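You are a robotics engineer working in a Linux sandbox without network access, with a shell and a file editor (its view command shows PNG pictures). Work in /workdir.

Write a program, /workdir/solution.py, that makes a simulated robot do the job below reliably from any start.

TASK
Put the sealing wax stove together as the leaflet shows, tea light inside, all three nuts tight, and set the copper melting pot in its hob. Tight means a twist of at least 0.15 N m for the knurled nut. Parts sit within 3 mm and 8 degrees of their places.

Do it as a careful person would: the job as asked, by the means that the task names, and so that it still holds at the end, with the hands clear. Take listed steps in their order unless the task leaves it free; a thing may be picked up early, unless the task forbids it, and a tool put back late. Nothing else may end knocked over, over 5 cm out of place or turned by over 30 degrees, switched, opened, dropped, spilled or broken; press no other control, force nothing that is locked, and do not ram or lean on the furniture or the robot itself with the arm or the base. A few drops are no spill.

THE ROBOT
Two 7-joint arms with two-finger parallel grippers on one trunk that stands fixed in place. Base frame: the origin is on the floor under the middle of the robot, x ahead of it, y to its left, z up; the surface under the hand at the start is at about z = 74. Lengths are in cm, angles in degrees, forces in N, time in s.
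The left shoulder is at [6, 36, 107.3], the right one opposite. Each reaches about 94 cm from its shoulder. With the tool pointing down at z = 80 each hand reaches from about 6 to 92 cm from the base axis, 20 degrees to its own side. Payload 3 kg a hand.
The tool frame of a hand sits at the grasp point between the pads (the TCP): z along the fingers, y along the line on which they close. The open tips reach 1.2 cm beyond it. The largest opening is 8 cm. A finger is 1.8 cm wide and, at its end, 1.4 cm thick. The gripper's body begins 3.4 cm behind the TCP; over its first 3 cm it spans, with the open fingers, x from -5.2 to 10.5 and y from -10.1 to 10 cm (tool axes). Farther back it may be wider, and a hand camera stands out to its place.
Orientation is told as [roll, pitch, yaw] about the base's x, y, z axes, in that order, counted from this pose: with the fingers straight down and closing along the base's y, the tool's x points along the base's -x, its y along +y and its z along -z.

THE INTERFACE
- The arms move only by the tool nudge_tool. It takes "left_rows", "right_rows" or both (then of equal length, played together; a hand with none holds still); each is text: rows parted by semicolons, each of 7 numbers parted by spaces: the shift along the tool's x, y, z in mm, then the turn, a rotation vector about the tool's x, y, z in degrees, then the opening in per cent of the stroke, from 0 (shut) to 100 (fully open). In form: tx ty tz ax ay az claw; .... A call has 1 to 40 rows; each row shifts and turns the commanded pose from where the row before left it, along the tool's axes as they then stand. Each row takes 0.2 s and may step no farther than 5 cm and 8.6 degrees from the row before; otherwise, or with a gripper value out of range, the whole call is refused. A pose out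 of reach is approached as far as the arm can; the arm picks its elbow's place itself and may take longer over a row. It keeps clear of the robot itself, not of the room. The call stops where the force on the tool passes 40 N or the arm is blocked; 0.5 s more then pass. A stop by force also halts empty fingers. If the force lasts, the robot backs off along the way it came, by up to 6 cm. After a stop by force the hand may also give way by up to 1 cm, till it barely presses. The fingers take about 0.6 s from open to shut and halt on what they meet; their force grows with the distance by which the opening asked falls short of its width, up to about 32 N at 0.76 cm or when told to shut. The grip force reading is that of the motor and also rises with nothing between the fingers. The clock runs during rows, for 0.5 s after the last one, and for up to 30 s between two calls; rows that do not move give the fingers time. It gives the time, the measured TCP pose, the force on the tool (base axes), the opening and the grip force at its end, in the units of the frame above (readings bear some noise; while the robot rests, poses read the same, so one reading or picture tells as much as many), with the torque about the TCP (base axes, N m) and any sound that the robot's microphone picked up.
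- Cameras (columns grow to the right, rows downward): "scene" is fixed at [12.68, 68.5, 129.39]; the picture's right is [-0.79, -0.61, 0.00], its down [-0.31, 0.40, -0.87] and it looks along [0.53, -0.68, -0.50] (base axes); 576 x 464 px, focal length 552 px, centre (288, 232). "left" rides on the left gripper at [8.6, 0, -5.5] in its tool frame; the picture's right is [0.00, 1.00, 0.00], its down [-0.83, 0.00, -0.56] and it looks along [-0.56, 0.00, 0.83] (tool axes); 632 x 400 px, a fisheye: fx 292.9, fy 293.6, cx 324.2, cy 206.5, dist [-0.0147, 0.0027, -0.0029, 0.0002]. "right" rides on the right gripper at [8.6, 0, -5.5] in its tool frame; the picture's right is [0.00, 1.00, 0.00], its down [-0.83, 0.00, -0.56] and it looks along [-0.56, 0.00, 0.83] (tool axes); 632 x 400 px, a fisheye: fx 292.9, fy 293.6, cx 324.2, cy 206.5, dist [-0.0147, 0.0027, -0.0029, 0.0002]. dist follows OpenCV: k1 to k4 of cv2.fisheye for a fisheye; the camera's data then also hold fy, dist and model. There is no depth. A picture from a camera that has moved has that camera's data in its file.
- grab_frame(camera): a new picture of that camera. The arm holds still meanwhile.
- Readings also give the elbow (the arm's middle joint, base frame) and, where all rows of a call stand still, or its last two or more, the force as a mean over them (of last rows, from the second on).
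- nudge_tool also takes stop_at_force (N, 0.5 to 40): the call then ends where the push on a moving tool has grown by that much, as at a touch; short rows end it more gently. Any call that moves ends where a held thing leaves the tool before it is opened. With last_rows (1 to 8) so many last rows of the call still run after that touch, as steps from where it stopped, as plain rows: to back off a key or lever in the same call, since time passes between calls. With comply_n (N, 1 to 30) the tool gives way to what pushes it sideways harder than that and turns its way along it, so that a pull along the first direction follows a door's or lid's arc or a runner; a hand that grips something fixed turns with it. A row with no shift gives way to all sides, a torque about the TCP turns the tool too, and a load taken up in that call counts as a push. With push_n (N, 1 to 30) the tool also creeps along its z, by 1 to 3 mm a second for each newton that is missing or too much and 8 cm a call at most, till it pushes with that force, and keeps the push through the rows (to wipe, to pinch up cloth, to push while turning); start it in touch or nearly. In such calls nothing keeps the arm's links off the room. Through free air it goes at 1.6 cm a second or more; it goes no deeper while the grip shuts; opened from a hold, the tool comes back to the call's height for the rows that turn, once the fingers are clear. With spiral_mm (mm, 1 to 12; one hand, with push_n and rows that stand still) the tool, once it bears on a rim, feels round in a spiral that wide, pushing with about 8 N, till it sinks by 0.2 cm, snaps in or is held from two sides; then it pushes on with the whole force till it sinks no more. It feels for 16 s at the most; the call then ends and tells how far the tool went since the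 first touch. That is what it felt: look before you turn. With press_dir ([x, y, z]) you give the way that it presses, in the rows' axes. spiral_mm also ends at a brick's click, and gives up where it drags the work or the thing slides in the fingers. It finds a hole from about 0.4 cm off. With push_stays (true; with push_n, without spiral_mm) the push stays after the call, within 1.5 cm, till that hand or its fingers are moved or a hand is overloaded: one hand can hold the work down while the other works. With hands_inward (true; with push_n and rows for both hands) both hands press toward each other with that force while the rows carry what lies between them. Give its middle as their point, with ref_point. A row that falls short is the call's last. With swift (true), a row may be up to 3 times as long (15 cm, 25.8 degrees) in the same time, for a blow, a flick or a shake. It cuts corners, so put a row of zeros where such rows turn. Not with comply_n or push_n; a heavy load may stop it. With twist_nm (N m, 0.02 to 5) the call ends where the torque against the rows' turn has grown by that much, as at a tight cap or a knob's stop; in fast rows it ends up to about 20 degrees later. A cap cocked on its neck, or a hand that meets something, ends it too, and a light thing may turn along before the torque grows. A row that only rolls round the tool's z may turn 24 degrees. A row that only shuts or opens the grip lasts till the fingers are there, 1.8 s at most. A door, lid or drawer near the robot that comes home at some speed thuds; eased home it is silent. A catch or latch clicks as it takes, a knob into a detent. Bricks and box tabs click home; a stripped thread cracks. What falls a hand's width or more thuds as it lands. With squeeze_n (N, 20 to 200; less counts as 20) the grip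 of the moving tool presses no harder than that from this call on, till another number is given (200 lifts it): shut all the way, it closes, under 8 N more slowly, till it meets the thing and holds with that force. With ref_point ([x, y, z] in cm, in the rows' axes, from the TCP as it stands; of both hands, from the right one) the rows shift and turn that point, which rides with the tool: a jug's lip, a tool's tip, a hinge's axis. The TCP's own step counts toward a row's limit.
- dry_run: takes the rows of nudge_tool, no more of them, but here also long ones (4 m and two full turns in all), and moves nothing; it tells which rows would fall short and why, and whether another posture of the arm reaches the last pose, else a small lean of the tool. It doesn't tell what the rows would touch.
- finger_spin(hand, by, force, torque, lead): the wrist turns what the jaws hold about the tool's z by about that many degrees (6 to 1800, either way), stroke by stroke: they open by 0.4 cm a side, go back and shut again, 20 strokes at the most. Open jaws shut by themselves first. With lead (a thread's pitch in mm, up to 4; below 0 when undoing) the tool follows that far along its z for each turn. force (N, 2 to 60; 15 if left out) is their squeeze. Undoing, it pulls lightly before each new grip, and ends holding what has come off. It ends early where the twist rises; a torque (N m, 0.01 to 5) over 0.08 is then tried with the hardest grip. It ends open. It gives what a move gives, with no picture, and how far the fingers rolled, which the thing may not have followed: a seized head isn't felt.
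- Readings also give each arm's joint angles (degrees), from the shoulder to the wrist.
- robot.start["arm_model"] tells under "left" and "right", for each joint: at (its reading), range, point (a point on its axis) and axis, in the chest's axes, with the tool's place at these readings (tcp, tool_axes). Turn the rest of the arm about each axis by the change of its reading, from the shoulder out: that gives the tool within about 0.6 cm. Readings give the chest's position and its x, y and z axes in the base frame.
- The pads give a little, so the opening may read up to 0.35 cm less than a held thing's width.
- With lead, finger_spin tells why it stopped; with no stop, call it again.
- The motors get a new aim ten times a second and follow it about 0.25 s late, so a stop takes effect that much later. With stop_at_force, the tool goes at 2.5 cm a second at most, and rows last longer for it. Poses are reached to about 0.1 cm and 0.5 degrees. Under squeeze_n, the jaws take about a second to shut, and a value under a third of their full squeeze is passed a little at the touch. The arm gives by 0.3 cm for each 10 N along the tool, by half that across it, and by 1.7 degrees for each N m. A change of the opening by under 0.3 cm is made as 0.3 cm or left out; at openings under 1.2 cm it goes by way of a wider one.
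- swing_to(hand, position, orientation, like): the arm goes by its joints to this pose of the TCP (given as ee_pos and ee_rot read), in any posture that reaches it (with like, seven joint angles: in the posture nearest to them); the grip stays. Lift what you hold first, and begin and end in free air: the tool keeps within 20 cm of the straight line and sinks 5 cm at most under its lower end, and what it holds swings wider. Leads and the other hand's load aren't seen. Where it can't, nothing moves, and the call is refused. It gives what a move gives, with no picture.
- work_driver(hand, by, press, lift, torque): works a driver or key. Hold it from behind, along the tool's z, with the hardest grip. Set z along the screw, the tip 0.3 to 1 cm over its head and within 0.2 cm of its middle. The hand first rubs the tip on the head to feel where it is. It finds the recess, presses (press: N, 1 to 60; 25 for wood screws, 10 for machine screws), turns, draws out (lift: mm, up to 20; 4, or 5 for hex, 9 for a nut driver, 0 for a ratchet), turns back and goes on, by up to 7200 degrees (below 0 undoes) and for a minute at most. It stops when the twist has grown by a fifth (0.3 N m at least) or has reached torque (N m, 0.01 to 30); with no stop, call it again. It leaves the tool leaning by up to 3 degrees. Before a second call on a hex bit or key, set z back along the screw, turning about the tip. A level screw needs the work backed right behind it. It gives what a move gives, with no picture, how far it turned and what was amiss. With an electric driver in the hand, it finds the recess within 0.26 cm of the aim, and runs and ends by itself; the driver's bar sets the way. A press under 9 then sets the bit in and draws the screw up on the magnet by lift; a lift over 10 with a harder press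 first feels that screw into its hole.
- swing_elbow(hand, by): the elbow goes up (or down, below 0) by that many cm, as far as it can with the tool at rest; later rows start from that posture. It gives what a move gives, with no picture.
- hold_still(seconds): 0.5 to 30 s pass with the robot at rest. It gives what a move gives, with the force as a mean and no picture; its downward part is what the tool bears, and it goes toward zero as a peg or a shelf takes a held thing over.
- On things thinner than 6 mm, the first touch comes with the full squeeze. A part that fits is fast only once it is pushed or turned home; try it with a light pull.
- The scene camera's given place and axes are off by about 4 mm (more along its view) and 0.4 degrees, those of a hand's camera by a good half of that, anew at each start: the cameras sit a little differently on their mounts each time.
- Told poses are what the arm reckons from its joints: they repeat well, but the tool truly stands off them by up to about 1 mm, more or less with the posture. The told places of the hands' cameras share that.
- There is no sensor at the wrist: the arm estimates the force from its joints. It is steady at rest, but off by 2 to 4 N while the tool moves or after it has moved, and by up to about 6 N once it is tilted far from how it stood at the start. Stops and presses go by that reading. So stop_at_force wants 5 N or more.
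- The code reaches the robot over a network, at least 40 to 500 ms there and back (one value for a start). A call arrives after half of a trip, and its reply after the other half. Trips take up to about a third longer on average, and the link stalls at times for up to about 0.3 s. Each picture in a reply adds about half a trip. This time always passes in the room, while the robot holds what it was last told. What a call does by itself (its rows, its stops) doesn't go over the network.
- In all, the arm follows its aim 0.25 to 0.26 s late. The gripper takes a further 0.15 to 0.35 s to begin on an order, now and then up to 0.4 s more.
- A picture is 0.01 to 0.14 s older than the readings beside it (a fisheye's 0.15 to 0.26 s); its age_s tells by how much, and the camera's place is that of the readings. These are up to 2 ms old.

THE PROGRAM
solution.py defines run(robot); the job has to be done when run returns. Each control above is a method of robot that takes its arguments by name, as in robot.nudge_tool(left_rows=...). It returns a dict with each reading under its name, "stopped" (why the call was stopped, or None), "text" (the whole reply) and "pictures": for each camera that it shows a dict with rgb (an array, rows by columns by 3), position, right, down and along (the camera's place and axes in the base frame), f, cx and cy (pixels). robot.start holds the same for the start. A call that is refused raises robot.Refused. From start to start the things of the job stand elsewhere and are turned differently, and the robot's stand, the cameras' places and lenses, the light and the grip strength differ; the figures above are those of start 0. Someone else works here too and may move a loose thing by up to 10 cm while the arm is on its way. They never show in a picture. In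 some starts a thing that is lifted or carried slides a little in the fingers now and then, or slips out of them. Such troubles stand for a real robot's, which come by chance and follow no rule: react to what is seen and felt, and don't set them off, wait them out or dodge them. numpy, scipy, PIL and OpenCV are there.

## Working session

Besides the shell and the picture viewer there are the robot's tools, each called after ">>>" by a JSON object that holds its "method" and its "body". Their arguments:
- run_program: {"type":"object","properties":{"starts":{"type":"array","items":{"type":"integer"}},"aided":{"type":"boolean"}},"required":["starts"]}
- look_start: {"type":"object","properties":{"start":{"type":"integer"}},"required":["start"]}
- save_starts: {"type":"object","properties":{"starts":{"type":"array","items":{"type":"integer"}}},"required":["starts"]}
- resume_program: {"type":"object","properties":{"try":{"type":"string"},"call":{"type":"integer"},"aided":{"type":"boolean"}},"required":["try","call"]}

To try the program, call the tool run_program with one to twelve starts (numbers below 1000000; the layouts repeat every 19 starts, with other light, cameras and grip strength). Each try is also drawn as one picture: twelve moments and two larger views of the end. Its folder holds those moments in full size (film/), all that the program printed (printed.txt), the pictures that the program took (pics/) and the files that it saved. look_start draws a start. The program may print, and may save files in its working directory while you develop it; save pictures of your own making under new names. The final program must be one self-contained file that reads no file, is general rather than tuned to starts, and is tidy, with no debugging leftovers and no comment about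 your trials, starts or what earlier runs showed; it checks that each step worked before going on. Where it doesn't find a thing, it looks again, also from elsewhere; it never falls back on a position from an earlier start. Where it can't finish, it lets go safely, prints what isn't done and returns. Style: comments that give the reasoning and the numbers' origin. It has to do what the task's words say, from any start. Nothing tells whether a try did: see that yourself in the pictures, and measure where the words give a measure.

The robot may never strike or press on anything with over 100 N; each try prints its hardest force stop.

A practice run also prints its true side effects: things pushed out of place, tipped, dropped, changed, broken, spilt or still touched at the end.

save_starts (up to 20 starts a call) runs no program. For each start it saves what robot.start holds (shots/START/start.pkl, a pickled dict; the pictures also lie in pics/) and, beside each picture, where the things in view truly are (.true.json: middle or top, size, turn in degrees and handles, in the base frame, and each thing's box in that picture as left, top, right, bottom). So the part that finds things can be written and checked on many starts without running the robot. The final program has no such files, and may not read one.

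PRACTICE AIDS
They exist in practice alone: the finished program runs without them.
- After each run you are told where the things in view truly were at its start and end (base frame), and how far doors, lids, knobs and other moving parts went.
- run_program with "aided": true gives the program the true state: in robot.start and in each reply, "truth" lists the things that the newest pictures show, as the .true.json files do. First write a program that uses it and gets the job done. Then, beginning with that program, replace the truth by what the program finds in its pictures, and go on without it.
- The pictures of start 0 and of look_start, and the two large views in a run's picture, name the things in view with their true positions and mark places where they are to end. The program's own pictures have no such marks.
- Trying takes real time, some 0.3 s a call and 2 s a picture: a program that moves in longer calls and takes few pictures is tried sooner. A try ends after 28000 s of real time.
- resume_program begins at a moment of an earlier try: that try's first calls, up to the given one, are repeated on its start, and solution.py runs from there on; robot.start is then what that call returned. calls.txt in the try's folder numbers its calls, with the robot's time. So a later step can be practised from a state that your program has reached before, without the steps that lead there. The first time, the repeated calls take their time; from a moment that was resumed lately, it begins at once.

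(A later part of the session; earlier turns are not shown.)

View /workdir/pics/a.png

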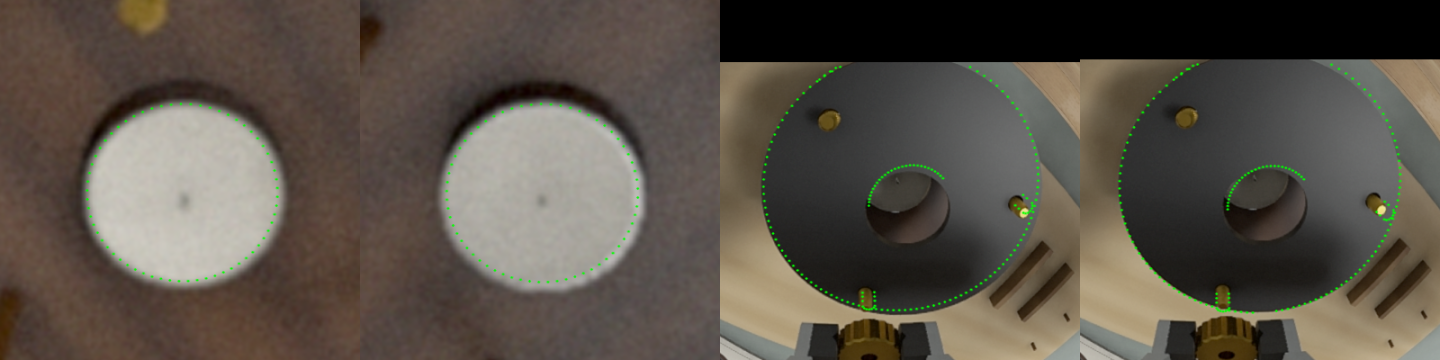

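```bash
cd /workdir && ls && cat build.sh && wc -l src/*.py dev/*.py && cat src/a_head.py src/b_vision.py
```

```text
__pycache__
build.sh
core.py
dev
layouts.txt
pics
runs
shots
solution.py
src
src_v1
start0
tab.py
#!/bin/sh
cd /workdir; cat src/a_head.py src/b_vision.py src/c_arm.py src/d_plan.py src/e_job.py > core.py
if [ "$1" = final ]; then cp core.py solution.py; else cat core.py dev/hook.py > solution.py; fi
python -m py_compile solution.py; wc -l core.py
    78 src/a_head.py
   419 src/b_vision.py
   162 src/c_arm.py
    94 src/d_plan.py
   649 src/e_job.py
     6 dev/c2.py
    36 dev/col.py
    47 dev/collect.py
    21 dev/e1.py
    42 dev/e2.py
    31 dev/e3.py
    28 dev/e4.py
    41 dev/e5.py
    28 dev/e6.py
     8 dev/ed.py
    88 dev/hook.py
    51 dev/lib0.py
    33 dev/load.py
    49 dev/m1.py
    59 dev/m2.py
    16 dev/mont.py
    13 dev/t1.py
    21 dev/t10.py
     6 dev/t11.py
    16 dev/t12.py
    19 dev/t13.py
    12 dev/t14.py
    20 dev/t15.py
    15 dev/t16.py
    24 dev/t17.py
     6 dev/t18.py
    12 dev/t19.py
    16 dev/t2.py
    17 dev/t3.py
    33 dev/t4.py
    25 dev/t5.py
    31 dev/t6.py
     9 dev/t7.py
    10 dev/t8.py
    21 dev/t9.py
    38 dev/vis0.py
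    17 dev/x1.py
    20 dev/x2.py
    20 dev/xbase.py
  2407 total
"""Builds the sealing wax stove: base, tea light, three pillars, hob plate, three nuts, pot.

Every part is a set of coaxial or parallel drums. The hand cameras find the parts by their
colour and then fit the drums' outlines to the edges in the pictures, which gives places to
about half a millimetre. The same fit watches a part while it is held and checks it once it
is seated. Lengths are in cm, angles in degrees, forces in N, all in the robot's base frame.
"""
from collections import namedtuple
from contextlib import suppress

import cv2
import numpy as np
from scipy.ndimage import gaussian_filter1d, maximum_filter
from scipy.spatial.transform import Rotation

UP = np.array([0.0, 0.0, 1.0])
TABLE = 74.0                # given with the task
BOARD = TABLE + 0.9         # top of the pine work board


class Mishap(Exception):
    """A step did not come off; it may be tried again after a new look."""


class GiveUp(Exception):
    """A step has failed too often."""


# ---------------------------------------------------------------- geometry

def unit(v):
    return v / np.maximum(np.linalg.norm(v, axis=-1, keepdims=True), 1e-9)


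def heading(angle):
    """Level unit vector(s) at this angle from the base's x."""
    a = np.radians(angle)
    return np.stack([np.cos(a), np.sin(a), np.zeros_like(a)], -1)


def bearing(v):
    return np.degrees(np.arctan2(v[1], v[0]))


def span(a, b):
    """Distance in plan view."""
    return np.hypot(a[..., 0] - b[..., 0], a[..., 1] - b[..., 1])


def at_height(p, z):
    return np.array([p[0], p[1], z], float)


def nearest(angle, wanted, period=360):
    """The angle, give or take whole periods, that lies nearest to the wanted one."""
    return angle + period * np.round((wanted - angle) / period)


def rotation(vector):
    """Matrix of a rotation vector in radians."""
    return Rotation.from_rotvec(vector).as_matrix()


def about_z(angle):
    return rotation(np.radians(angle) * UP)


FINGERS_DOWN = np.diag([-1.0, 1.0, -1.0])


def tool_axes(rpy):
    """Columns are the tool's axes, for roll, pitch and yaw as the robot tells them."""
    return Rotation.from_euler("xyz", rpy, degrees=True).as_matrix() @ FINGERS_DOWN


def tool_angles(axes):
    return Rotation.from_matrix(axes @ FINGERS_DOWN).as_euler("xyz", degrees=True)


# ---------------------------------------------------------------- the parts

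# Sizes were measured on the parts. A part's origin is the middle of its underside.
Drum = namedtuple("Drum", "stuff r z0 z1 x y", defaults=(0.0, 0.0))
Hole = namedtuple("Hole", "stuff r z x y", defaults=(0.0, 0.0))

STUDS = 4.6 * heading(np.array([0.0, 120.0, 240.0]))
DECK, RECESS, HOB, STUD_TIP = 2.2, 1.7, 7.2, 8.35       # heights over the base's underside
DRUMS = {
    "base": [Drum("walnut", 6.6, 0, DECK)] + [Drum("brass", 0.28, DECK, STUD_TIP, *s[:2]) for s in STUDS],
    "tea light": [Drum("wax", 1.85, 0, 1.53)],
    "pillar": [Drum("brass", 0.68, 0, 4.6)],
    "plate": [Drum("iron", 5.9, 0, 0.4)],
    "nut": [Drum("brass", 1.18, 0.4, 1.4), Drum("brass", 0.675, 0, 0.4)],
    "pot": [Drum("copper", 2.06, 0.8, 2.6), Drum("copper", 1.575, 0, 0.8)],
}
HOLES = {
    "pillar": [Hole("brass", 0.32, 4.6), Hole("brass", 0.32, 0)],
    "plate": [Hole("iron", 1.68, 0.4)] + [Hole("any", 0.36, 0.4, *s[:2]) for s in STUDS],
    "nut": [Hole("brass", 0.28, 1.4), Hole("brass", 0.28, 0)],
    "pot": [Hole("lip", 2.0, 2.6)],
}


class Part:
    """A thing of the job and where it is."""

    def __init__(self, kind, pos, axes=np.eye(3), drums=None, holes=None):
        self.kind, self.pos, self.axes = kind, np.array(pos, float), np.array(axes)
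        self.drums = DRUMS[kind] if drums is None else drums
        self.holes = HOLES.get(kind, []) if holes is None else holes
        self.radius = max(d.r for d in self.drums)
        self.height = max(d.z1 for d in self.drums)
        self.support = 0.0      # share of its outline that the last fit found in the pictures

    def placed(self, pos, axes):
        return Part(self.kind, pos, axes, self.drums, self.holes)

    def close_up(self):
        """From near by, in the hand's shadow, a tea light shows as a plain cup with its lip."""
        return Part(self.kind, self.pos, self.axes, [Drum("any", 1.85, 0, 1.65)]) if self.kind == "tea light" else self

    def point(self, local):
        return self.pos + np.asarray(local, float) @ self.axes.T

    def local(self, points):
        return (points - self.pos) @ self.axes

    def within(self, origin, axes):
        """The same part, told in another frame."""
        return self.placed((self.pos - origin) @ axes, axes.T @ self.axes)

    def carried(self, origin, axes):
        """The inverse of within."""
        return self.placed(origin + axes @ self.pos, axes @ self.axes)

    @property
    def middle(self):
        return self.point(UP * self.height / 2)

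    @property
    def tilt(self):
        return np.degrees(np.arccos(np.clip(self.axes[2, 2], -1, 1)))

    @property
    def yaw(self):
        return bearing(self.axes[:, 0])

    def columns(self):
        """Upright columns (x, y, top, radius) that enclose the part."""
        lean = np.sin(np.radians(self.tilt))
        return [(*(self.point((d.x, d.y, z)) + UP * d.r * lean), d.r)
                for d in self.drums for z in np.linspace(d.z1, d.z0, 1 if self.tilt < 10 else 4)]

    def fills(self, views):
        """How well the colour inside its outline fits its material."""
        drum = self.drums[0]
        points = self.point(0.6 * drum.r * heading(np.arange(0.0, 360.0, 30.0)) + UP * drum.z1)
        return plan_view(views, drum.stuff, points).mean()

    def outline(self, eye):
        """The edges seen from the eye: points, tangents, outward directions and materials."""
        eye = self.local(eye)
        spacing = np.linalg.norm(eye) / 120      # about 2.5 pixels
        pieces = []

        def rim(shape, z):
            ring = heading(np.linspace(0, 360, int(np.clip(6.28 * shape.r / spacing, 14, 120)), endpoint=False))
            return (shape.x, shape.y, z) + shape.r * ring, np.cross(UP, ring), ring

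        def add(owner, stuff, points, along, out):
            seen = ~self.hides(eye, points, owner, stuff)
            pieces.append((points[seen], along[seen], out[seen], np.full(seen.sum(), stuff, object)))

        for drum in self.drums:
            for z, side in ((drum.z0, -1), (drum.z1, 1)):
                points, along, ring = rim(drum, z)
                wall_seen = np.sum((eye - points) * ring, 1) > 0
                face_seen = side * (eye[2] - z) > 0
                keep = wall_seen != face_seen
                if drum.stuff == "wax":                     # its cup mirrors what is around it
                    keep = np.full(len(points), side > 0 and face_seen)
                elif drum.stuff in ("walnut", "iron"):      # their lower edges drown in shadow
                    keep &= side > 0
                out = np.where((wall_seen & (not face_seen))[:, None], side * UP, ring)
                add(drum, drum.stuff, points[keep], along[keep], out[keep])
            to_eye = (eye - (drum.x, drum.y, 0)) * (1, 1, 0)
            if drum.stuff in ("brass", "copper") and np.linalg.norm(to_eye) > 1.2 * drum.r:
                graze = np.degrees(np.arccos(drum.r / np.linalg.norm(to_eye)))
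                length = (drum.z1 - drum.z0) * np.linalg.norm(to_eye) / np.linalg.norm(eye)
                z = np.linspace(drum.z0, drum.z1, int(length / spacing) + 2)[1:-1, None]
                for out in heading(bearing(to_eye) + np.array([graze, -graze])):
                    add(drum, drum.stuff, (drum.x, drum.y, 0) + drum.r * out + z * UP, 0 * z + UP, 0 * z + out)
        for hole in self.holes:
            if (eye[2] - hole.z) * (1 if hole.z > 0 else -1) > 0.3 * np.linalg.norm(eye):
                points, along, ring = rim(hole, hole.z)
                keep = (np.sum((eye - points) * ring, 1) > 0) | (hole.r < 1)
                add(None, hole.stuff, points[keep], along[keep], -ring[keep])
        points, along, out, stuff = (np.concatenate(column) for column in zip(*pieces))
        return self.point(points), along @ self.axes.T, out @ self.axes.T, stuff

    def hides(self, eye, points, owner, stuff):
        """Whether another drum covers these points, or backs them with the same material."""
        hidden = np.zeros(len(points), bool)
        ray = points - eye
        for drum in self.drums:
            if drum is owner:
                continue
            start = eye[:2] - (drum.x, drum.y)
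            a = np.sum(ray[:, :2] ** 2, 1) + 1e-9
            mid = -(ray[:, :2] @ start) / a
            half = np.sqrt(np.maximum(mid ** 2 - (start @ start - drum.r ** 2) / a, 0))
            faces = (np.array([drum.z0, drum.z1]) - eye[2]) / (ray[:, 2:] + 1e-9)
            enter, leave = np.maximum(mid - half, faces.min(1)), np.minimum(mid + half, faces.max(1))
            hidden |= (enter < leave) & ((enter < 0.995) | (owner is not None and drum.stuff == stuff))
        return hidden


# ---------------------------------------------------------------- pictures

LENS = np.array([8.6, 0.0, -5.5])       # a hand camera's place in the tool frame, as given
_cos, _sin = np.cos(np.radians(34.29)), np.sin(np.radians(34.29))
LENS_AXES = np.array([[0, 1, 0], [-_cos, 0, -_sin], [-_sin, 0, _cos]]).T

# Colours are taken relative to the pine board's, which removes a camera's cast and gain.
# Each material has a mix of red, green and blue that falls when its outline is crossed outward.
SIGNALS = {"brass": (0.5, 0.5, -1.0), "copper": (1.0, -0.5, -0.5), "wax": (0.0, 0.3, 0.5),
           "walnut": (0.0, -0.5, -0.5), "iron": (-1.0, 0.0, 0.0), "lip": (0.0, 1.0, 0.0), "any": (0.0, 0.0, 0.0)}


def ramp(value, none, full):
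    return np.clip((value - none) / (full - none), 0, 1)


class Camera:
    """What has been learnt about one hand camera: its true seat and the board's colour in it."""

    def __init__(self):
        self.error = np.zeros(6)        # shift and rotation vector, in the tool frame
        self.pine = None


class View:
    """A picture with the pose of the hand that took it."""

    def __init__(self, picture, camera, tcp, axes, opening):
        self.lens, self.camera, self.tcp, self.axes, self.opening = picture, camera, tcp, axes, opening
        self.cover = []                 # parts known to be in the way
        self.image = picture["rgb"].astype(np.float32)
        if camera.pine is None:         # the board fills most of the place in front of the robot
            place = np.stack(np.meshgrid(np.arange(62.0, 82), np.arange(-25.0, 25), [BOARD]), -1).reshape(-1, 3)
            camera.pine = np.median(self.sample(self.image, self.project(place[self.sees(place)])), 0)
        self.image /= camera.pine
        self.maps = {}

    @property
    def eye(self):
        return self.tcp + self.axes @ (LENS + self.camera.error[:3])

    def project(self, points):
        c = (points - self.eye) @ (self.axes @ rotation(self.camera.error[3:]) @ LENS_AXES)
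        r = np.hypot(c[..., 0], c[..., 1]) + 1e-9
        t = np.arctan2(r, c[..., 2])
        bent = t * np.polyval([*self.lens["dist"][::-1], 1.0], t * t) / r
        return np.stack([self.lens["cx"] + self.lens["f"] * bent * c[..., 0],
                         self.lens["cy"] + self.lens["fy"] * bent * c[..., 1]], -1)

    def sees(self, points):
        """Whether points lie in the lit part of the fisheye picture, and not behind the hand."""
        u, v = np.moveaxis(self.project(points), -1, 0)
        seen = (v > 3) & (v < 352) & (np.hypot(u - self.lens["cx"], v - self.lens["cy"]) < 295)
        ray = (points - self.tcp) @ self.axes - LENS + 1e-9
        for box in finger_boxes(self.opening):
            ends = (box - LENS) / ray[..., None, :]
            enter, leave = ends.min(-2).max(-1), ends.max(-2).min(-1)
            seen &= (enter > leave) | (enter > 0.99)
        for part in self.cover:
            hidden = part.hides(part.local(self.eye), part.local(points).reshape(-1, 3), None, None)
            seen &= ~hidden.reshape(seen.shape)
        return seen

    @staticmethod
    def sample(image, uv):
        flat = uv.reshape(len(uv), -1, 2).astype(np.float32)
        values = cv2.remap(image, flat, None, cv2.INTER_LINEAR, borderMode=cv2.BORDER_REPLICATE)
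        return values.reshape(uv.shape[:-1] + image.shape[2:])

    def likeness(self, stuff):
        """From 0 to 1, how well each pixel's colour fits a material.

        Relative to the board, green/red and blue/red are 0.8 and 0.25 for brass, 0.2 to 0.5 and
        0.2 for copper, 0.8 and 0.8 for walnut, 1.15 and 1.6 for the plate, 1.14 and 1.43 for
        wax, 1.25 and 1.6 for the table. Plate, table and wax differ in red: 0.3, 0.6, 1.15.
        """
        if not self.maps:
            red, green, blue = cv2.split(cv2.GaussianBlur(self.image, (0, 0), 1.0) + 0.01)
            green, blue = green / red, blue / red
            self.maps = {
                "pine": ramp(blue, 0.7, 0.85) * ramp(blue, 1.35, 1.2) * ramp(green, 0.88, 0.94),
                "brass": ramp(blue, 0.8, 0.45) * ramp(green, 0.55, 0.68),
                "copper": ramp(blue, 0.9, 0.6) * ramp(green, 0.75, 0.6),
                "walnut": ramp(blue, 0.4, 0.6) * ramp(green, 0.97, 0.88) * ramp(red, 0.9, 0.7),
                "iron": ramp(blue, 1.15, 1.35) * ramp(red, 0.6, 0.4),
                "wax": ramp(blue, 1.1, 1.25) * ramp(green, 1.24, 1.18) * ramp(red, 0.5, 0.7),
            }
        return self.maps[stuff]

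    def edges(self, uv, normal, stuff, reach):
        """Looks along each normal for the steepest edge; gives its offset and whether there is one."""
        t = np.arange(-reach - 1, reach + 1.01, 0.5)
        side = normal[:, None, ::-1] * (1, -1)
        line = uv[:, None] + t[:, None] * normal[:, None]
        colour = sum(self.sample(self.image, line + k * side) for k in (-1, 0, 1)) / 3
        change = -2 * gaussian_filter1d(colour, 1.6, axis=1, order=1, mode="nearest")
        fall = np.einsum("ntc,nc->nt", change, np.array([SIGNALS[s] for s in stuff]))
        steep = np.linalg.norm(change, axis=2) / np.sqrt(3)
        fall = np.where((stuff == "any")[:, None], steep, np.sqrt(steep * np.maximum(fall, 0)))
        i = (fall * (1 - 0.4 * (t / (reach + 1)) ** 2))[:, 2:-2].argmax(1) + 2
        before, peak, after = (fall[np.arange(len(uv)), i + k] for k in (-1, 0, 1))
        offset = t[i] + np.clip(0.25 * (before - after) / np.minimum(before - 2 * peak + after, -1e-6), -0.5, 0.5)
        return offset, (peak > np.where(stuff == "wax", 0.045, 0.025)) & (np.abs(offset) < reach)


def finger_boxes(opening):
    """The two fingers as boxes in the tool frame: tips 1.4 thick, shanks wider and farther out."""
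    gap = opening / 2
    right = [np.array([(-0.95, gap, -0.7), (0.95, gap + 1.45, 1.25)]),
             np.array([(-1.15, gap + 0.4, -3.4), (1.15, gap + 2.8, -0.7)])]
    return right + [np.sort(box * (1, -1, 1), axis=0) for box in right]


# Expected errors (cm and radians) of a first guess; they say what a fit may change.
FLAT = np.array([2, 2, 1e-3, 1e-4, 1e-4, 0.3])          # stands on a known surface
LOOSE = np.array([2, 2, 1, 0.4, 0.4, 0.3])
SEATING = np.array([0.4] * 3 + [0.005] * 3)            # a camera on its mount, as given


def fit(guess, views, doubt, reaches=(9, 6, 4, 3, 2, 2), frame=np.eye(3), calibrate=False):
    """Moves a part till its outline lies on the edges in the pictures.

    Each round looks for edges within a reach of so many pixels and takes a robust Gauss-Newton
    step. With calibrate, the seat of the views' camera is solved for along with the part.
    """
    part, moved, camera = guess.placed(guess.pos, guess.axes), np.zeros(6), views[0].camera
    for reach in reaches:
        slopes, offsets, shares, middle = [], [], [], part.middle
        for view in views:
            points, along, out, stuff = part.outline(view.eye)
            seen = view.sees(points)
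            if seen.sum() < 8:
                continue
            points, along, out, stuff = points[seen], along[seen], out[seen], stuff[seen]
            uv = view.project(points)
            shift = np.stack([view.project(points + 1e-3 * e) - uv for e in np.eye(3)], -1) / 1e-3
            normal = unit(np.einsum("nij,nj->ni", shift, along))[:, ::-1] * (1, -1)
            slope = np.einsum("ni,nij->nj", normal, shift)
            outward = np.where(np.sum(slope * out, 1) < 0, -1.0, 1.0)[:, None]
            offset, found = view.edges(uv, normal * outward, stuff, reach)
            slope = slope * outward
            slopes.append(np.hstack([slope @ frame, np.cross(points - middle, slope) @ frame,
                                     -slope @ view.axes, -np.cross(points - view.eye, slope) @ view.axes])[found])
            offsets.append(offset[found])
            shares.append((np.sum(found & (np.abs(offset) < 1.2)), len(offset)))
        if not shares:
            part.support = 0.0
            break
        size = 12 if calibrate else 6
        slope, offset = np.vstack(slopes)[:, :size], np.concatenate(offsets)
        prior, so_far = np.r_[doubt, SEATING][:size] ** -2.0, np.r_[moved, camera.error][:size]
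        step = np.zeros(size)
        for scale in (reach, reach / 2, reach / 4):
            weighted = slope.T / (1 + ((offset - slope @ step) / scale) ** 2)
            step = np.linalg.solve(weighted @ slope + np.diag(prior), weighted @ offset - prior * so_far)
        moved += step[:6]
        turn = rotation(frame @ step[3:6])
        part = part.placed(middle + frame @ step[:3] + turn @ (part.pos - middle), turn @ part.axes)
        part.support = np.sum(shares, 0)[0] / (np.sum(shares, 0)[1] + 5)
        if calibrate:
            camera.error = camera.error + step[6:]
    return part


def plan_view(views, stuff, cells):
    """How well the material's colour fits at each cell, as a mean of the views that see it."""
    seen = np.array([view.sees(cells) for view in views])
    values = np.array([view.sample(view.likeness(stuff), view.project(cells)) for view in views])
    return ((seen * values).sum(0) / np.maximum(seen.sum(0), min(2, len(views)))).astype(np.float32)


CELL = 0.25


def cells_around(centre, half_x, half_y, z):
    x, y = np.arange(-half_x, half_x, CELL) + centre[0], np.arange(-half_y, half_y, CELL) + centre[1]
    return np.stack(np.meshgrid(x, y, [z], indexing="ij"), -1)[:, :, 0]


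def disc(radius):
    return cv2.getStructuringElement(cv2.MORPH_ELLIPSE, (2 * int(radius / CELL) + 1,) * 2)


class Board:
    """The work board, 29 by 74, in coordinates across (away from the robot) and along (leftward)."""

    def __init__(self, views):
        cells = cells_around((72, -3), 24, 58, BOARD)
        pine = cv2.morphologyEx((plan_view(views, "pine", cells) > 0.45).astype(np.uint8), cv2.MORPH_OPEN, disc(0.75))
        count, labels, stats, _ = cv2.connectedComponentsWithStats(pine)
        if count < 2 or stats[1:, cv2.CC_STAT_AREA].max() * CELL ** 2 < 1000:
            raise Mishap("the work board is not to be seen")
        top = cells[labels == 1 + stats[1:, cv2.CC_STAT_AREA].argmax()][:, :2].astype(np.float32)
        centre, _, angle = cv2.minAreaRect(top)
        self.centre, self.axes = at_height(centre, 0), about_z(nearest(angle, 0, 90))

    def local(self, points):
        return np.moveaxis((points - self.centre) @ self.axes, -1, 0)[:2]

    def point(self, across, along):
        return self.centre + np.stack(np.broadcast_arrays(across, along, BOARD), -1) @ self.axes.T

    def inset(self, points):
        """How far inside the board's edges the points lie."""
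        across, along = self.local(points)
        return np.minimum(14.5 - np.abs(across), 37.0 - np.abs(along))

    def near(self, points):
        """Whether the points are on the board or on the bare table around it."""
        across, along = self.local(points)
        return (across > -20) & (across < 16.5) & (np.abs(along) < 47)

    def floor(self, points):
        """The height that the hand must stay over. The leaflet slopes up just behind the board."""
        across, along = self.local(points)
        height = np.where(self.inset(points) > -0.3, BOARD, TABLE)
        height = np.maximum(height, TABLE + 1.4 * (across - 15.5))
        return np.where(np.abs(along) > 52, TABLE + 15, height)      # the wall, and other work


# For each kind: its material, the height at which to look for it and the radius it fills there.
PATCHES = {"base": ("walnut", BOARD + DECK, 5.5), "plate": ("iron", BOARD + 1.5, 5.0),
           "hob": ("iron", BOARD + HOB, 5.0), "tea light": ("wax", BOARD + 1.4, 1.3),
           "pot": ("copper", BOARD + 1.6, 1.5),
           "nut": ("brass", BOARD + 0.5, 0.75), "pillar": ("brass", BOARD + 0.5, 0.45)}


def patches(views, kind, centre, half_x, half_y):
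    """Places where all views that see them show the kind's colour, the likeliest first."""
    stuff, z, radius = PATCHES[kind]
    cells = cells_around(centre, half_x, half_y, z)
    kernel = disc(radius).astype(np.float32)
    score = cv2.filter2D(plan_view(views, stuff, cells), -1, kernel / kernel.sum(), borderType=cv2.BORDER_CONSTANT)
    score = cv2.GaussianBlur(score, (0, 0), 1.5)
    peaks = (score > 0.3) & (score == maximum_filter(score, len(kernel) + 4))
    return cells[peaks][np.argsort(-score[peaks])]


def with_yaw(part, views):
    """Turns the base or the plate so that its studs or holes lie where the pictures show them."""
    angles = np.arange(0.0, 360.0, 2.0)
    score = np.zeros(len(angles))
    for view in views:
        if part.kind != "plate":
            points = part.pos + 4.6 * heading(angles)[:, None] + np.linspace(DECK + 0.5, STUD_TIP, 12)[:, None] * UP
            value = view.sample(view.likeness("brass"), view.project(points)).mean(1)
        else:
            points = part.pos + np.linspace(4.45, 4.75, 3)[:, None] * heading(angles)[:, None] + 0.4 * UP
            value = np.log(view.sample(view.image, view.project(points)).mean((1, 2)) + 0.02)
            value = np.abs(value - gaussian_filter1d(value, 8, mode="wrap"))
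        score += gaussian_filter1d(value * view.sees(points[:, -1]), 1.5, mode="wrap")
    return part.placed(part.pos, about_z(angles[score.reshape(3, -1).sum(0).argmax()]))


def lying(kind, middle, tilt, toward):
    """A part with this middle whose axis leans so far toward a bearing."""
    axes = rotation(np.radians(tilt) * heading(toward + 90.0))
    return Part(kind, middle - axes[:, 2] * Part(kind, middle).height / 2, axes)


def recognise(views, kind, place):
    """The pose of a part of this kind near the place that fits the pictures best."""
    if kind in ("base", "plate"):
        found = []
        for z in (BOARD, BOARD + 1.4)[:1 + (kind == "plate")]:      # the plate's two bars are 1.4 high
            rim = fit(Part(kind, at_height(place, z), drums=DRUMS[kind][:1], holes=[]), views, FLAT, (14, 9, 5))
            found.append(fit(with_yaw(Part(kind, rim.pos), views), views, LOOSE, (5, 4, 3, 2, 2)))
        return max(found, key=lambda p: p.support)
    half = Part(kind, place).height / 2
    standing = max((fit(Part(kind, at_height(place, z)), views, FLAT) for z in (BOARD, TABLE)), key=lambda p: p.support)
    if standing.support > 0.8:
        return standing
    if kind == "pillar":
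        guesses = [lying(kind, at_height(place, BOARD + 0.4), 90, a) for a in range(0, 180, 30)]
    else:       # propped on the board's edge, or upside down
        guesses = [lying(kind, at_height(place, BOARD + half - 0.4), 35, a) for a in range(0, 360, 90)]
        guesses.append(lying(kind, at_height(place, BOARD + half), 180, 0))
    other = max((fit(g, views, LOOSE, (9, 7, 5, 4, 3, 2, 2)) for g in guesses), key=lambda p: p.support)
    return other if other.support > standing.support + 0.1 else standing
```

```bash
cd /workdir && cat src/c_arm.py src/d_plan.py
```

```text
# ---------------------------------------------------------------- the arms

STROKE = 8.0                # largest opening
TRAVEL = 88.0               # TCP height at which the fingertips clear the stove by 3


class Arm:
    """One arm. All moves start from the measured pose, so a stop needs no bookkeeping."""

    def __init__(self, robot, side, readings):
        self.robot, self.side, self.readings = robot, side, readings
        self.sign = 1 if side == "left" else -1
        self.shoulder = np.array([6.0, 36.0 * self.sign, 107.3])
        self.home = np.array([56.0, 36.0 * self.sign, 102.0])
        self.claw = 100.0
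        self.camera = Camera()

    def reading(self, name):
        return np.array(self.readings[f"{self.side}_{name}"], float)

    @property
    def pos(self):
        return self.reading("ee_pos")

    @property
    def rpy(self):
        return self.unwound(self.pos, self.reading("ee_rot"))

    @property
    def axes(self):
        return tool_axes(self.reading("ee_rot"))

    @property
    def opening(self):
        return float(self.reading("opening"))

    def mid_yaw(self, p):
        """Middle of the last joint's range, which runs from -209 to 119 from the arm's plane."""
        return bearing(p - self.shoulder) - 45 * self.sign

    def unwound(self, p, rpy):
        return np.array([rpy[0], rpy[1], nearest(rpy[2], self.mid_yaw(p))])

    def slack(self, p, rpy):
        """By how much the pose lies within reach.

        In the arm's model the last joint's axis passes 8.8 beside the wrist, 20.7 behind the
        TCP, and the stretched arm holds the wrist 71.9 from the shoulder.
        """
        if abs(self.unwound(p, rpy)[2] - self.mid_yaw(p)) > 145:
            return -1.0
        z = tool_axes(rpy)[:, 2]
        d = p - 20.7 * z - self.shoulder
        return 71.9 - np.hypot(d @ z, np.linalg.norm(d - (d @ z) * z) - 8.8)

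    def call(self, control, **arguments):
        """Runs one of the robot's controls; tells whether it was stopped."""
        try:
            reply = control(**arguments)
        except self.robot.Refused as refusal:
            raise Mishap(f"the robot refused a move: {refusal}") from refusal
        self.readings.update(reply)
        if "left the tool" in (reply["stopped"] or ""):
            raise Mishap("the part slipped out of the fingers")
        return bool(reply["stopped"])

    def send(self, rows, **options):
        """Plays rows of shift (cm), turn and opening; tells whether the call was stopped."""
        for first in range(0, len(rows), 40):
            text = "; ".join(
                " ".join(f"{v:.3f}" for v in (*(10 * np.array(row[:3])), *row[3:]))
                for row in rows[first:first + 40])
            if self.call(self.robot.nudge_tool, **{f"{self.side}_rows": text}, **options):
                return True
        return False

    def rest(self, rows=1):
        return [[0, 0, 0, 0, 0, 0, self.claw]] * rows

    def rows_along(self, waypoints, step):
        """Rows for straight legs that start and end gently."""
        rows, p, rpy = [], self.pos, self.rpy
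        for goal, goal_rpy in waypoints:
            goal_rpy = self.unwound(goal, goal_rpy)
            size = max(np.linalg.norm(goal - p) / step, np.linalg.norm(goal_rpy - rpy) / 8.0)
            shares = np.ones(int(np.ceil(size)) + 1) if size > 1 else np.ones(1)
            shares[[0, -1]] = 0.5
            start, start_rpy = p, rpy
            for share in np.cumsum(shares) / shares.sum():
                q, q_rpy = start + share * (goal - start), start_rpy + share * (goal_rpy - start_rpy)
                axes = tool_axes(rpy)
                turn = Rotation.from_matrix(axes.T @ tool_axes(q_rpy)).as_rotvec(degrees=True)
                rows.append([*(axes.T @ (q - p)), *turn, self.claw])
                p, rpy = q, q_rpy
        return rows

    def move(self, p, rpy=None, via=(), step=4.0, exact=False):
        """Goes through free air. An exact move takes out what the servos leave over."""
        rpy = self.rpy if rpy is None else rpy
        for _ in range(3):
            if self.send(self.rows_along([*via, (p, rpy)], step) + self.rest()):
                raise Mishap("the hand met something on its way")
            via, miss = (), np.linalg.norm(self.pos - p)
            if miss < (0.035 if exact else 0.4):
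                return
        if miss > 0.4:
            raise Mishap("the hand did not get to its place")

    def raise_elbow(self):
        """The elbow creeps sideways as the hand turns. Upright, it is clear of wall and other arm."""
        outward = self.sign * unit(np.cross(UP, self.pos - 20.7 * self.axes[:, 2] - self.shoulder))
        if not -8 < (self.reading("elbow") - self.shoulder) @ outward < 4:
            self.call(self.robot.swing_elbow, hand=self.side, by=25)

    def travel(self, p, rpy, height=TRAVEL, exact=False):
        """Goes up, across and down."""
        if self.pos[2] > TRAVEL - 2 and self.claw > 0:
            self.raise_elbow()
        via = []
        if self.pos[2] < height - 0.5:
            via.append((at_height(self.pos, height), self.rpy))
        if p[2] < height - 0.5:
            via.append((at_height(p, height), rpy))
        self.move(p, rpy, via, exact=exact)

    def feel(self, p, rpy=None, step=0.5, force=6.0):
        """Goes slowly toward p; tells whether it met something first."""
        rpy = self.rpy if rpy is None else rpy
        return self.send(self.rows_along([(p, rpy)], step), stop_at_force=force)

    def roll(self, angle, row=23.0, **options):
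        """Turns the hand about its fingers' axis, clockwise from above."""
        count = int(abs(angle) / row) + 1
        return self.send([[0, 0, 0, 0, 0, angle / count, self.claw]] * count, **options)

    def open(self, width):
        self.claw = min(100.0, 100.0 * width / STROKE)
        self.send(self.rest())

    def shut(self, squeeze=200):
        self.claw = 0.0
        self.send(self.rest(), squeeze_n=squeeze)

    def look(self):
        picture = self.robot.grab_frame(camera=self.side)["pictures"][self.side]
        return View(picture, self.camera, self.pos, self.axes, self.opening)

    def viewpoint(self, target, yaw, distance, angle=30.0):
        """A pose whose camera sees the target from this far, so many degrees off the fingers' way.

        The hand leans no more than its reach asks for.
        """
        ray = np.array([-np.sin(np.radians(angle)), 0.0, np.cos(np.radians(angle))])
        for pitch in (0, -8, -16, -24):
            rpy = np.array([0.0, pitch, yaw])
            p = target - tool_axes(rpy) @ (LENS + distance * ray)
            p[2] = max(p[2], TRAVEL)
            if self.slack(p, rpy) > 1.0:
                return p, rpy
        return None


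# ---------------------------------------------------------------- keeping the hand clear

# The hand behind its fingers, as boxes in the tool frame: the span given with the task, cut
# down to what the other hand's camera shows of it.
HAND = [np.array(box) for box in (
    ((-2.1, -10.1, -5.0), (2.1, 10.1, -3.4)),       # the body's lower edge
    ((-3.2, -10.4, -11.0), (3.2, 10.4, -5.0)),      # the body
    ((-5.2, -2.0, -8.0), (-3.2, 2.0, -4.7)),        # a block on its far side
    ((3.2, -1.0, -9.0), (6.5, 1.0, -5.7)),          # the camera's stalk
    ((6.5, -2.2, -8.0), (10.7, 2.2, -3.8)),         # the camera
    ((-5.5, -5.5, -25.0), (5.5, 5.5, -11.0)))]      # the wrist


def skin(boxes, spacing):
    """Points spread over the boxes' faces."""
    points = []
    for low, high in boxes:
        lines = [np.linspace(a, b, int((b - a) / spacing) + 2) for a, b in zip(low, high)]
        grid = np.stack(np.meshgrid(*lines), -1).reshape(-1, 3)
        points.append(grid[((grid == low) | (grid == high)).any(1)])
    return np.vstack(points)


HAND_SKIN = np.vstack([skin(HAND[:-1], 1.0), skin(HAND[-1:], 2.5)])


def hand_points(tcp, rpy, opening):
    return tcp + np.vstack([skin(finger_boxes(opening), 0.6), HAND_SKIN]) @ tool_axes(rpy).T


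def gap_to(points, columns):
    """The least distance of the points from the columns. What clears them may come straight down."""
    columns = np.array(columns)
    points = points[points[:, 2] < columns[:, 2].max() + 2, None]
    if not len(points):
        return 2.0
    return min(2.0, np.maximum(span(points, columns) - columns[:, 3], points[..., 2] - columns[:, 2]).min())


def righted(held):
    """Tool axes, near yaw 0, in which a held part stands upright."""
    return Rotation.align_vectors([UP], [FINGERS_DOWN @ held.axes[:, 2]])[0].as_matrix() @ FINGERS_DOWN


def tool_for(held, pos, yaw):
    """The tool's pose that stands a held part on pos."""
    axes = about_z(yaw) @ righted(held)
    return pos - axes @ held.pos, tool_angles(axes)


# How each kind is taken: the point between the pads (in the part's frame) and how far beyond
# the TCP it lies, the opening before and the reading after the grip, the squeeze, and the
# pitches with which it can go straight on to the stove.
Grip = namedtuple("Grip", "point depth opening width squeeze pitches")
GRIPS = {
    # By the top of a stud, jaws along the radius, so that the pads' length bears its weight.
    "base": Grip((4.6, 0, 6.9), 0.6, 2.8, 0.56, 200, ()),
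    # High and gently, for the thin cup. The lean takes the hand's body past the two far studs.
    "tea light": Grip((0, 0, 1.25), 0.85, 5.8, 3.68, 20, (-6,)),
    "pillar": Grip((0, 0, 3.5), 0.3, 3.6, 1.3, 200, (0, -8, -16)),
    # One finger in the middle hole, the other on the rim between two stud holes.
    "plate": Grip(3.66 * heading(60.0) + 0.2 * UP, 0.3, 5.85, 4.35, 200, (0,)),
    "nut": Grip((0, 0, 0.9), 0.55, 4.4, 2.38, 200, (0, -8, -16)),
    # High, so that the fingertips end half a centimetre over the plate.
    "pot": Grip((0, 0, 2.0), 0.5, 6.2, 4.1, 200, (0, -8)),
}
ANY_PITCH = (0, -8, 8, -16, 16, -24, 24, 32, 40, 48)    # beyond -24 the camera would touch down

Grasp = namedtuple("Grasp", "tcp rpy")


def grasp_poses(part, pitches):
    """The gripped point with each orientation in which the jaws would close squarely on it."""
    grip = GRIPS[part.kind]
    if part.kind in ("base", "plate"):
        for third in (0, 120, 240):
            point = part.point(about_z(third) @ grip.point)
            for turn in (90, -90) + (70, 110, -70, -110) * (part.kind == "base"):
                for pitch in pitches:
                    yield point, np.array([0, pitch, bearing(point - part.pos) + turn])
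        return
    level = part.tilt < 8
    for yaw in np.arange(0, 360, 15) if level else bearing(part.axes[:, 2]) + np.array([0, 180]):
        for pitch in pitches:
            yield part.point(grip.point), np.array([0, pitch, yaw])


def hand_gaps(points, tcp, yaws):
    """For each yaw, how far the points keep from an upright hand with its TCP here."""
    local = np.einsum("ni,kij->knj", points - tcp, np.array([tool_axes((0, 0, yaw)) for yaw in yaws]))
    boxes = HAND + finger_boxes(GRIPS["nut"].opening)
    return np.min([np.maximum(low - local, local - high).max(-1).min(-1) for low, high in boxes], 0)
```

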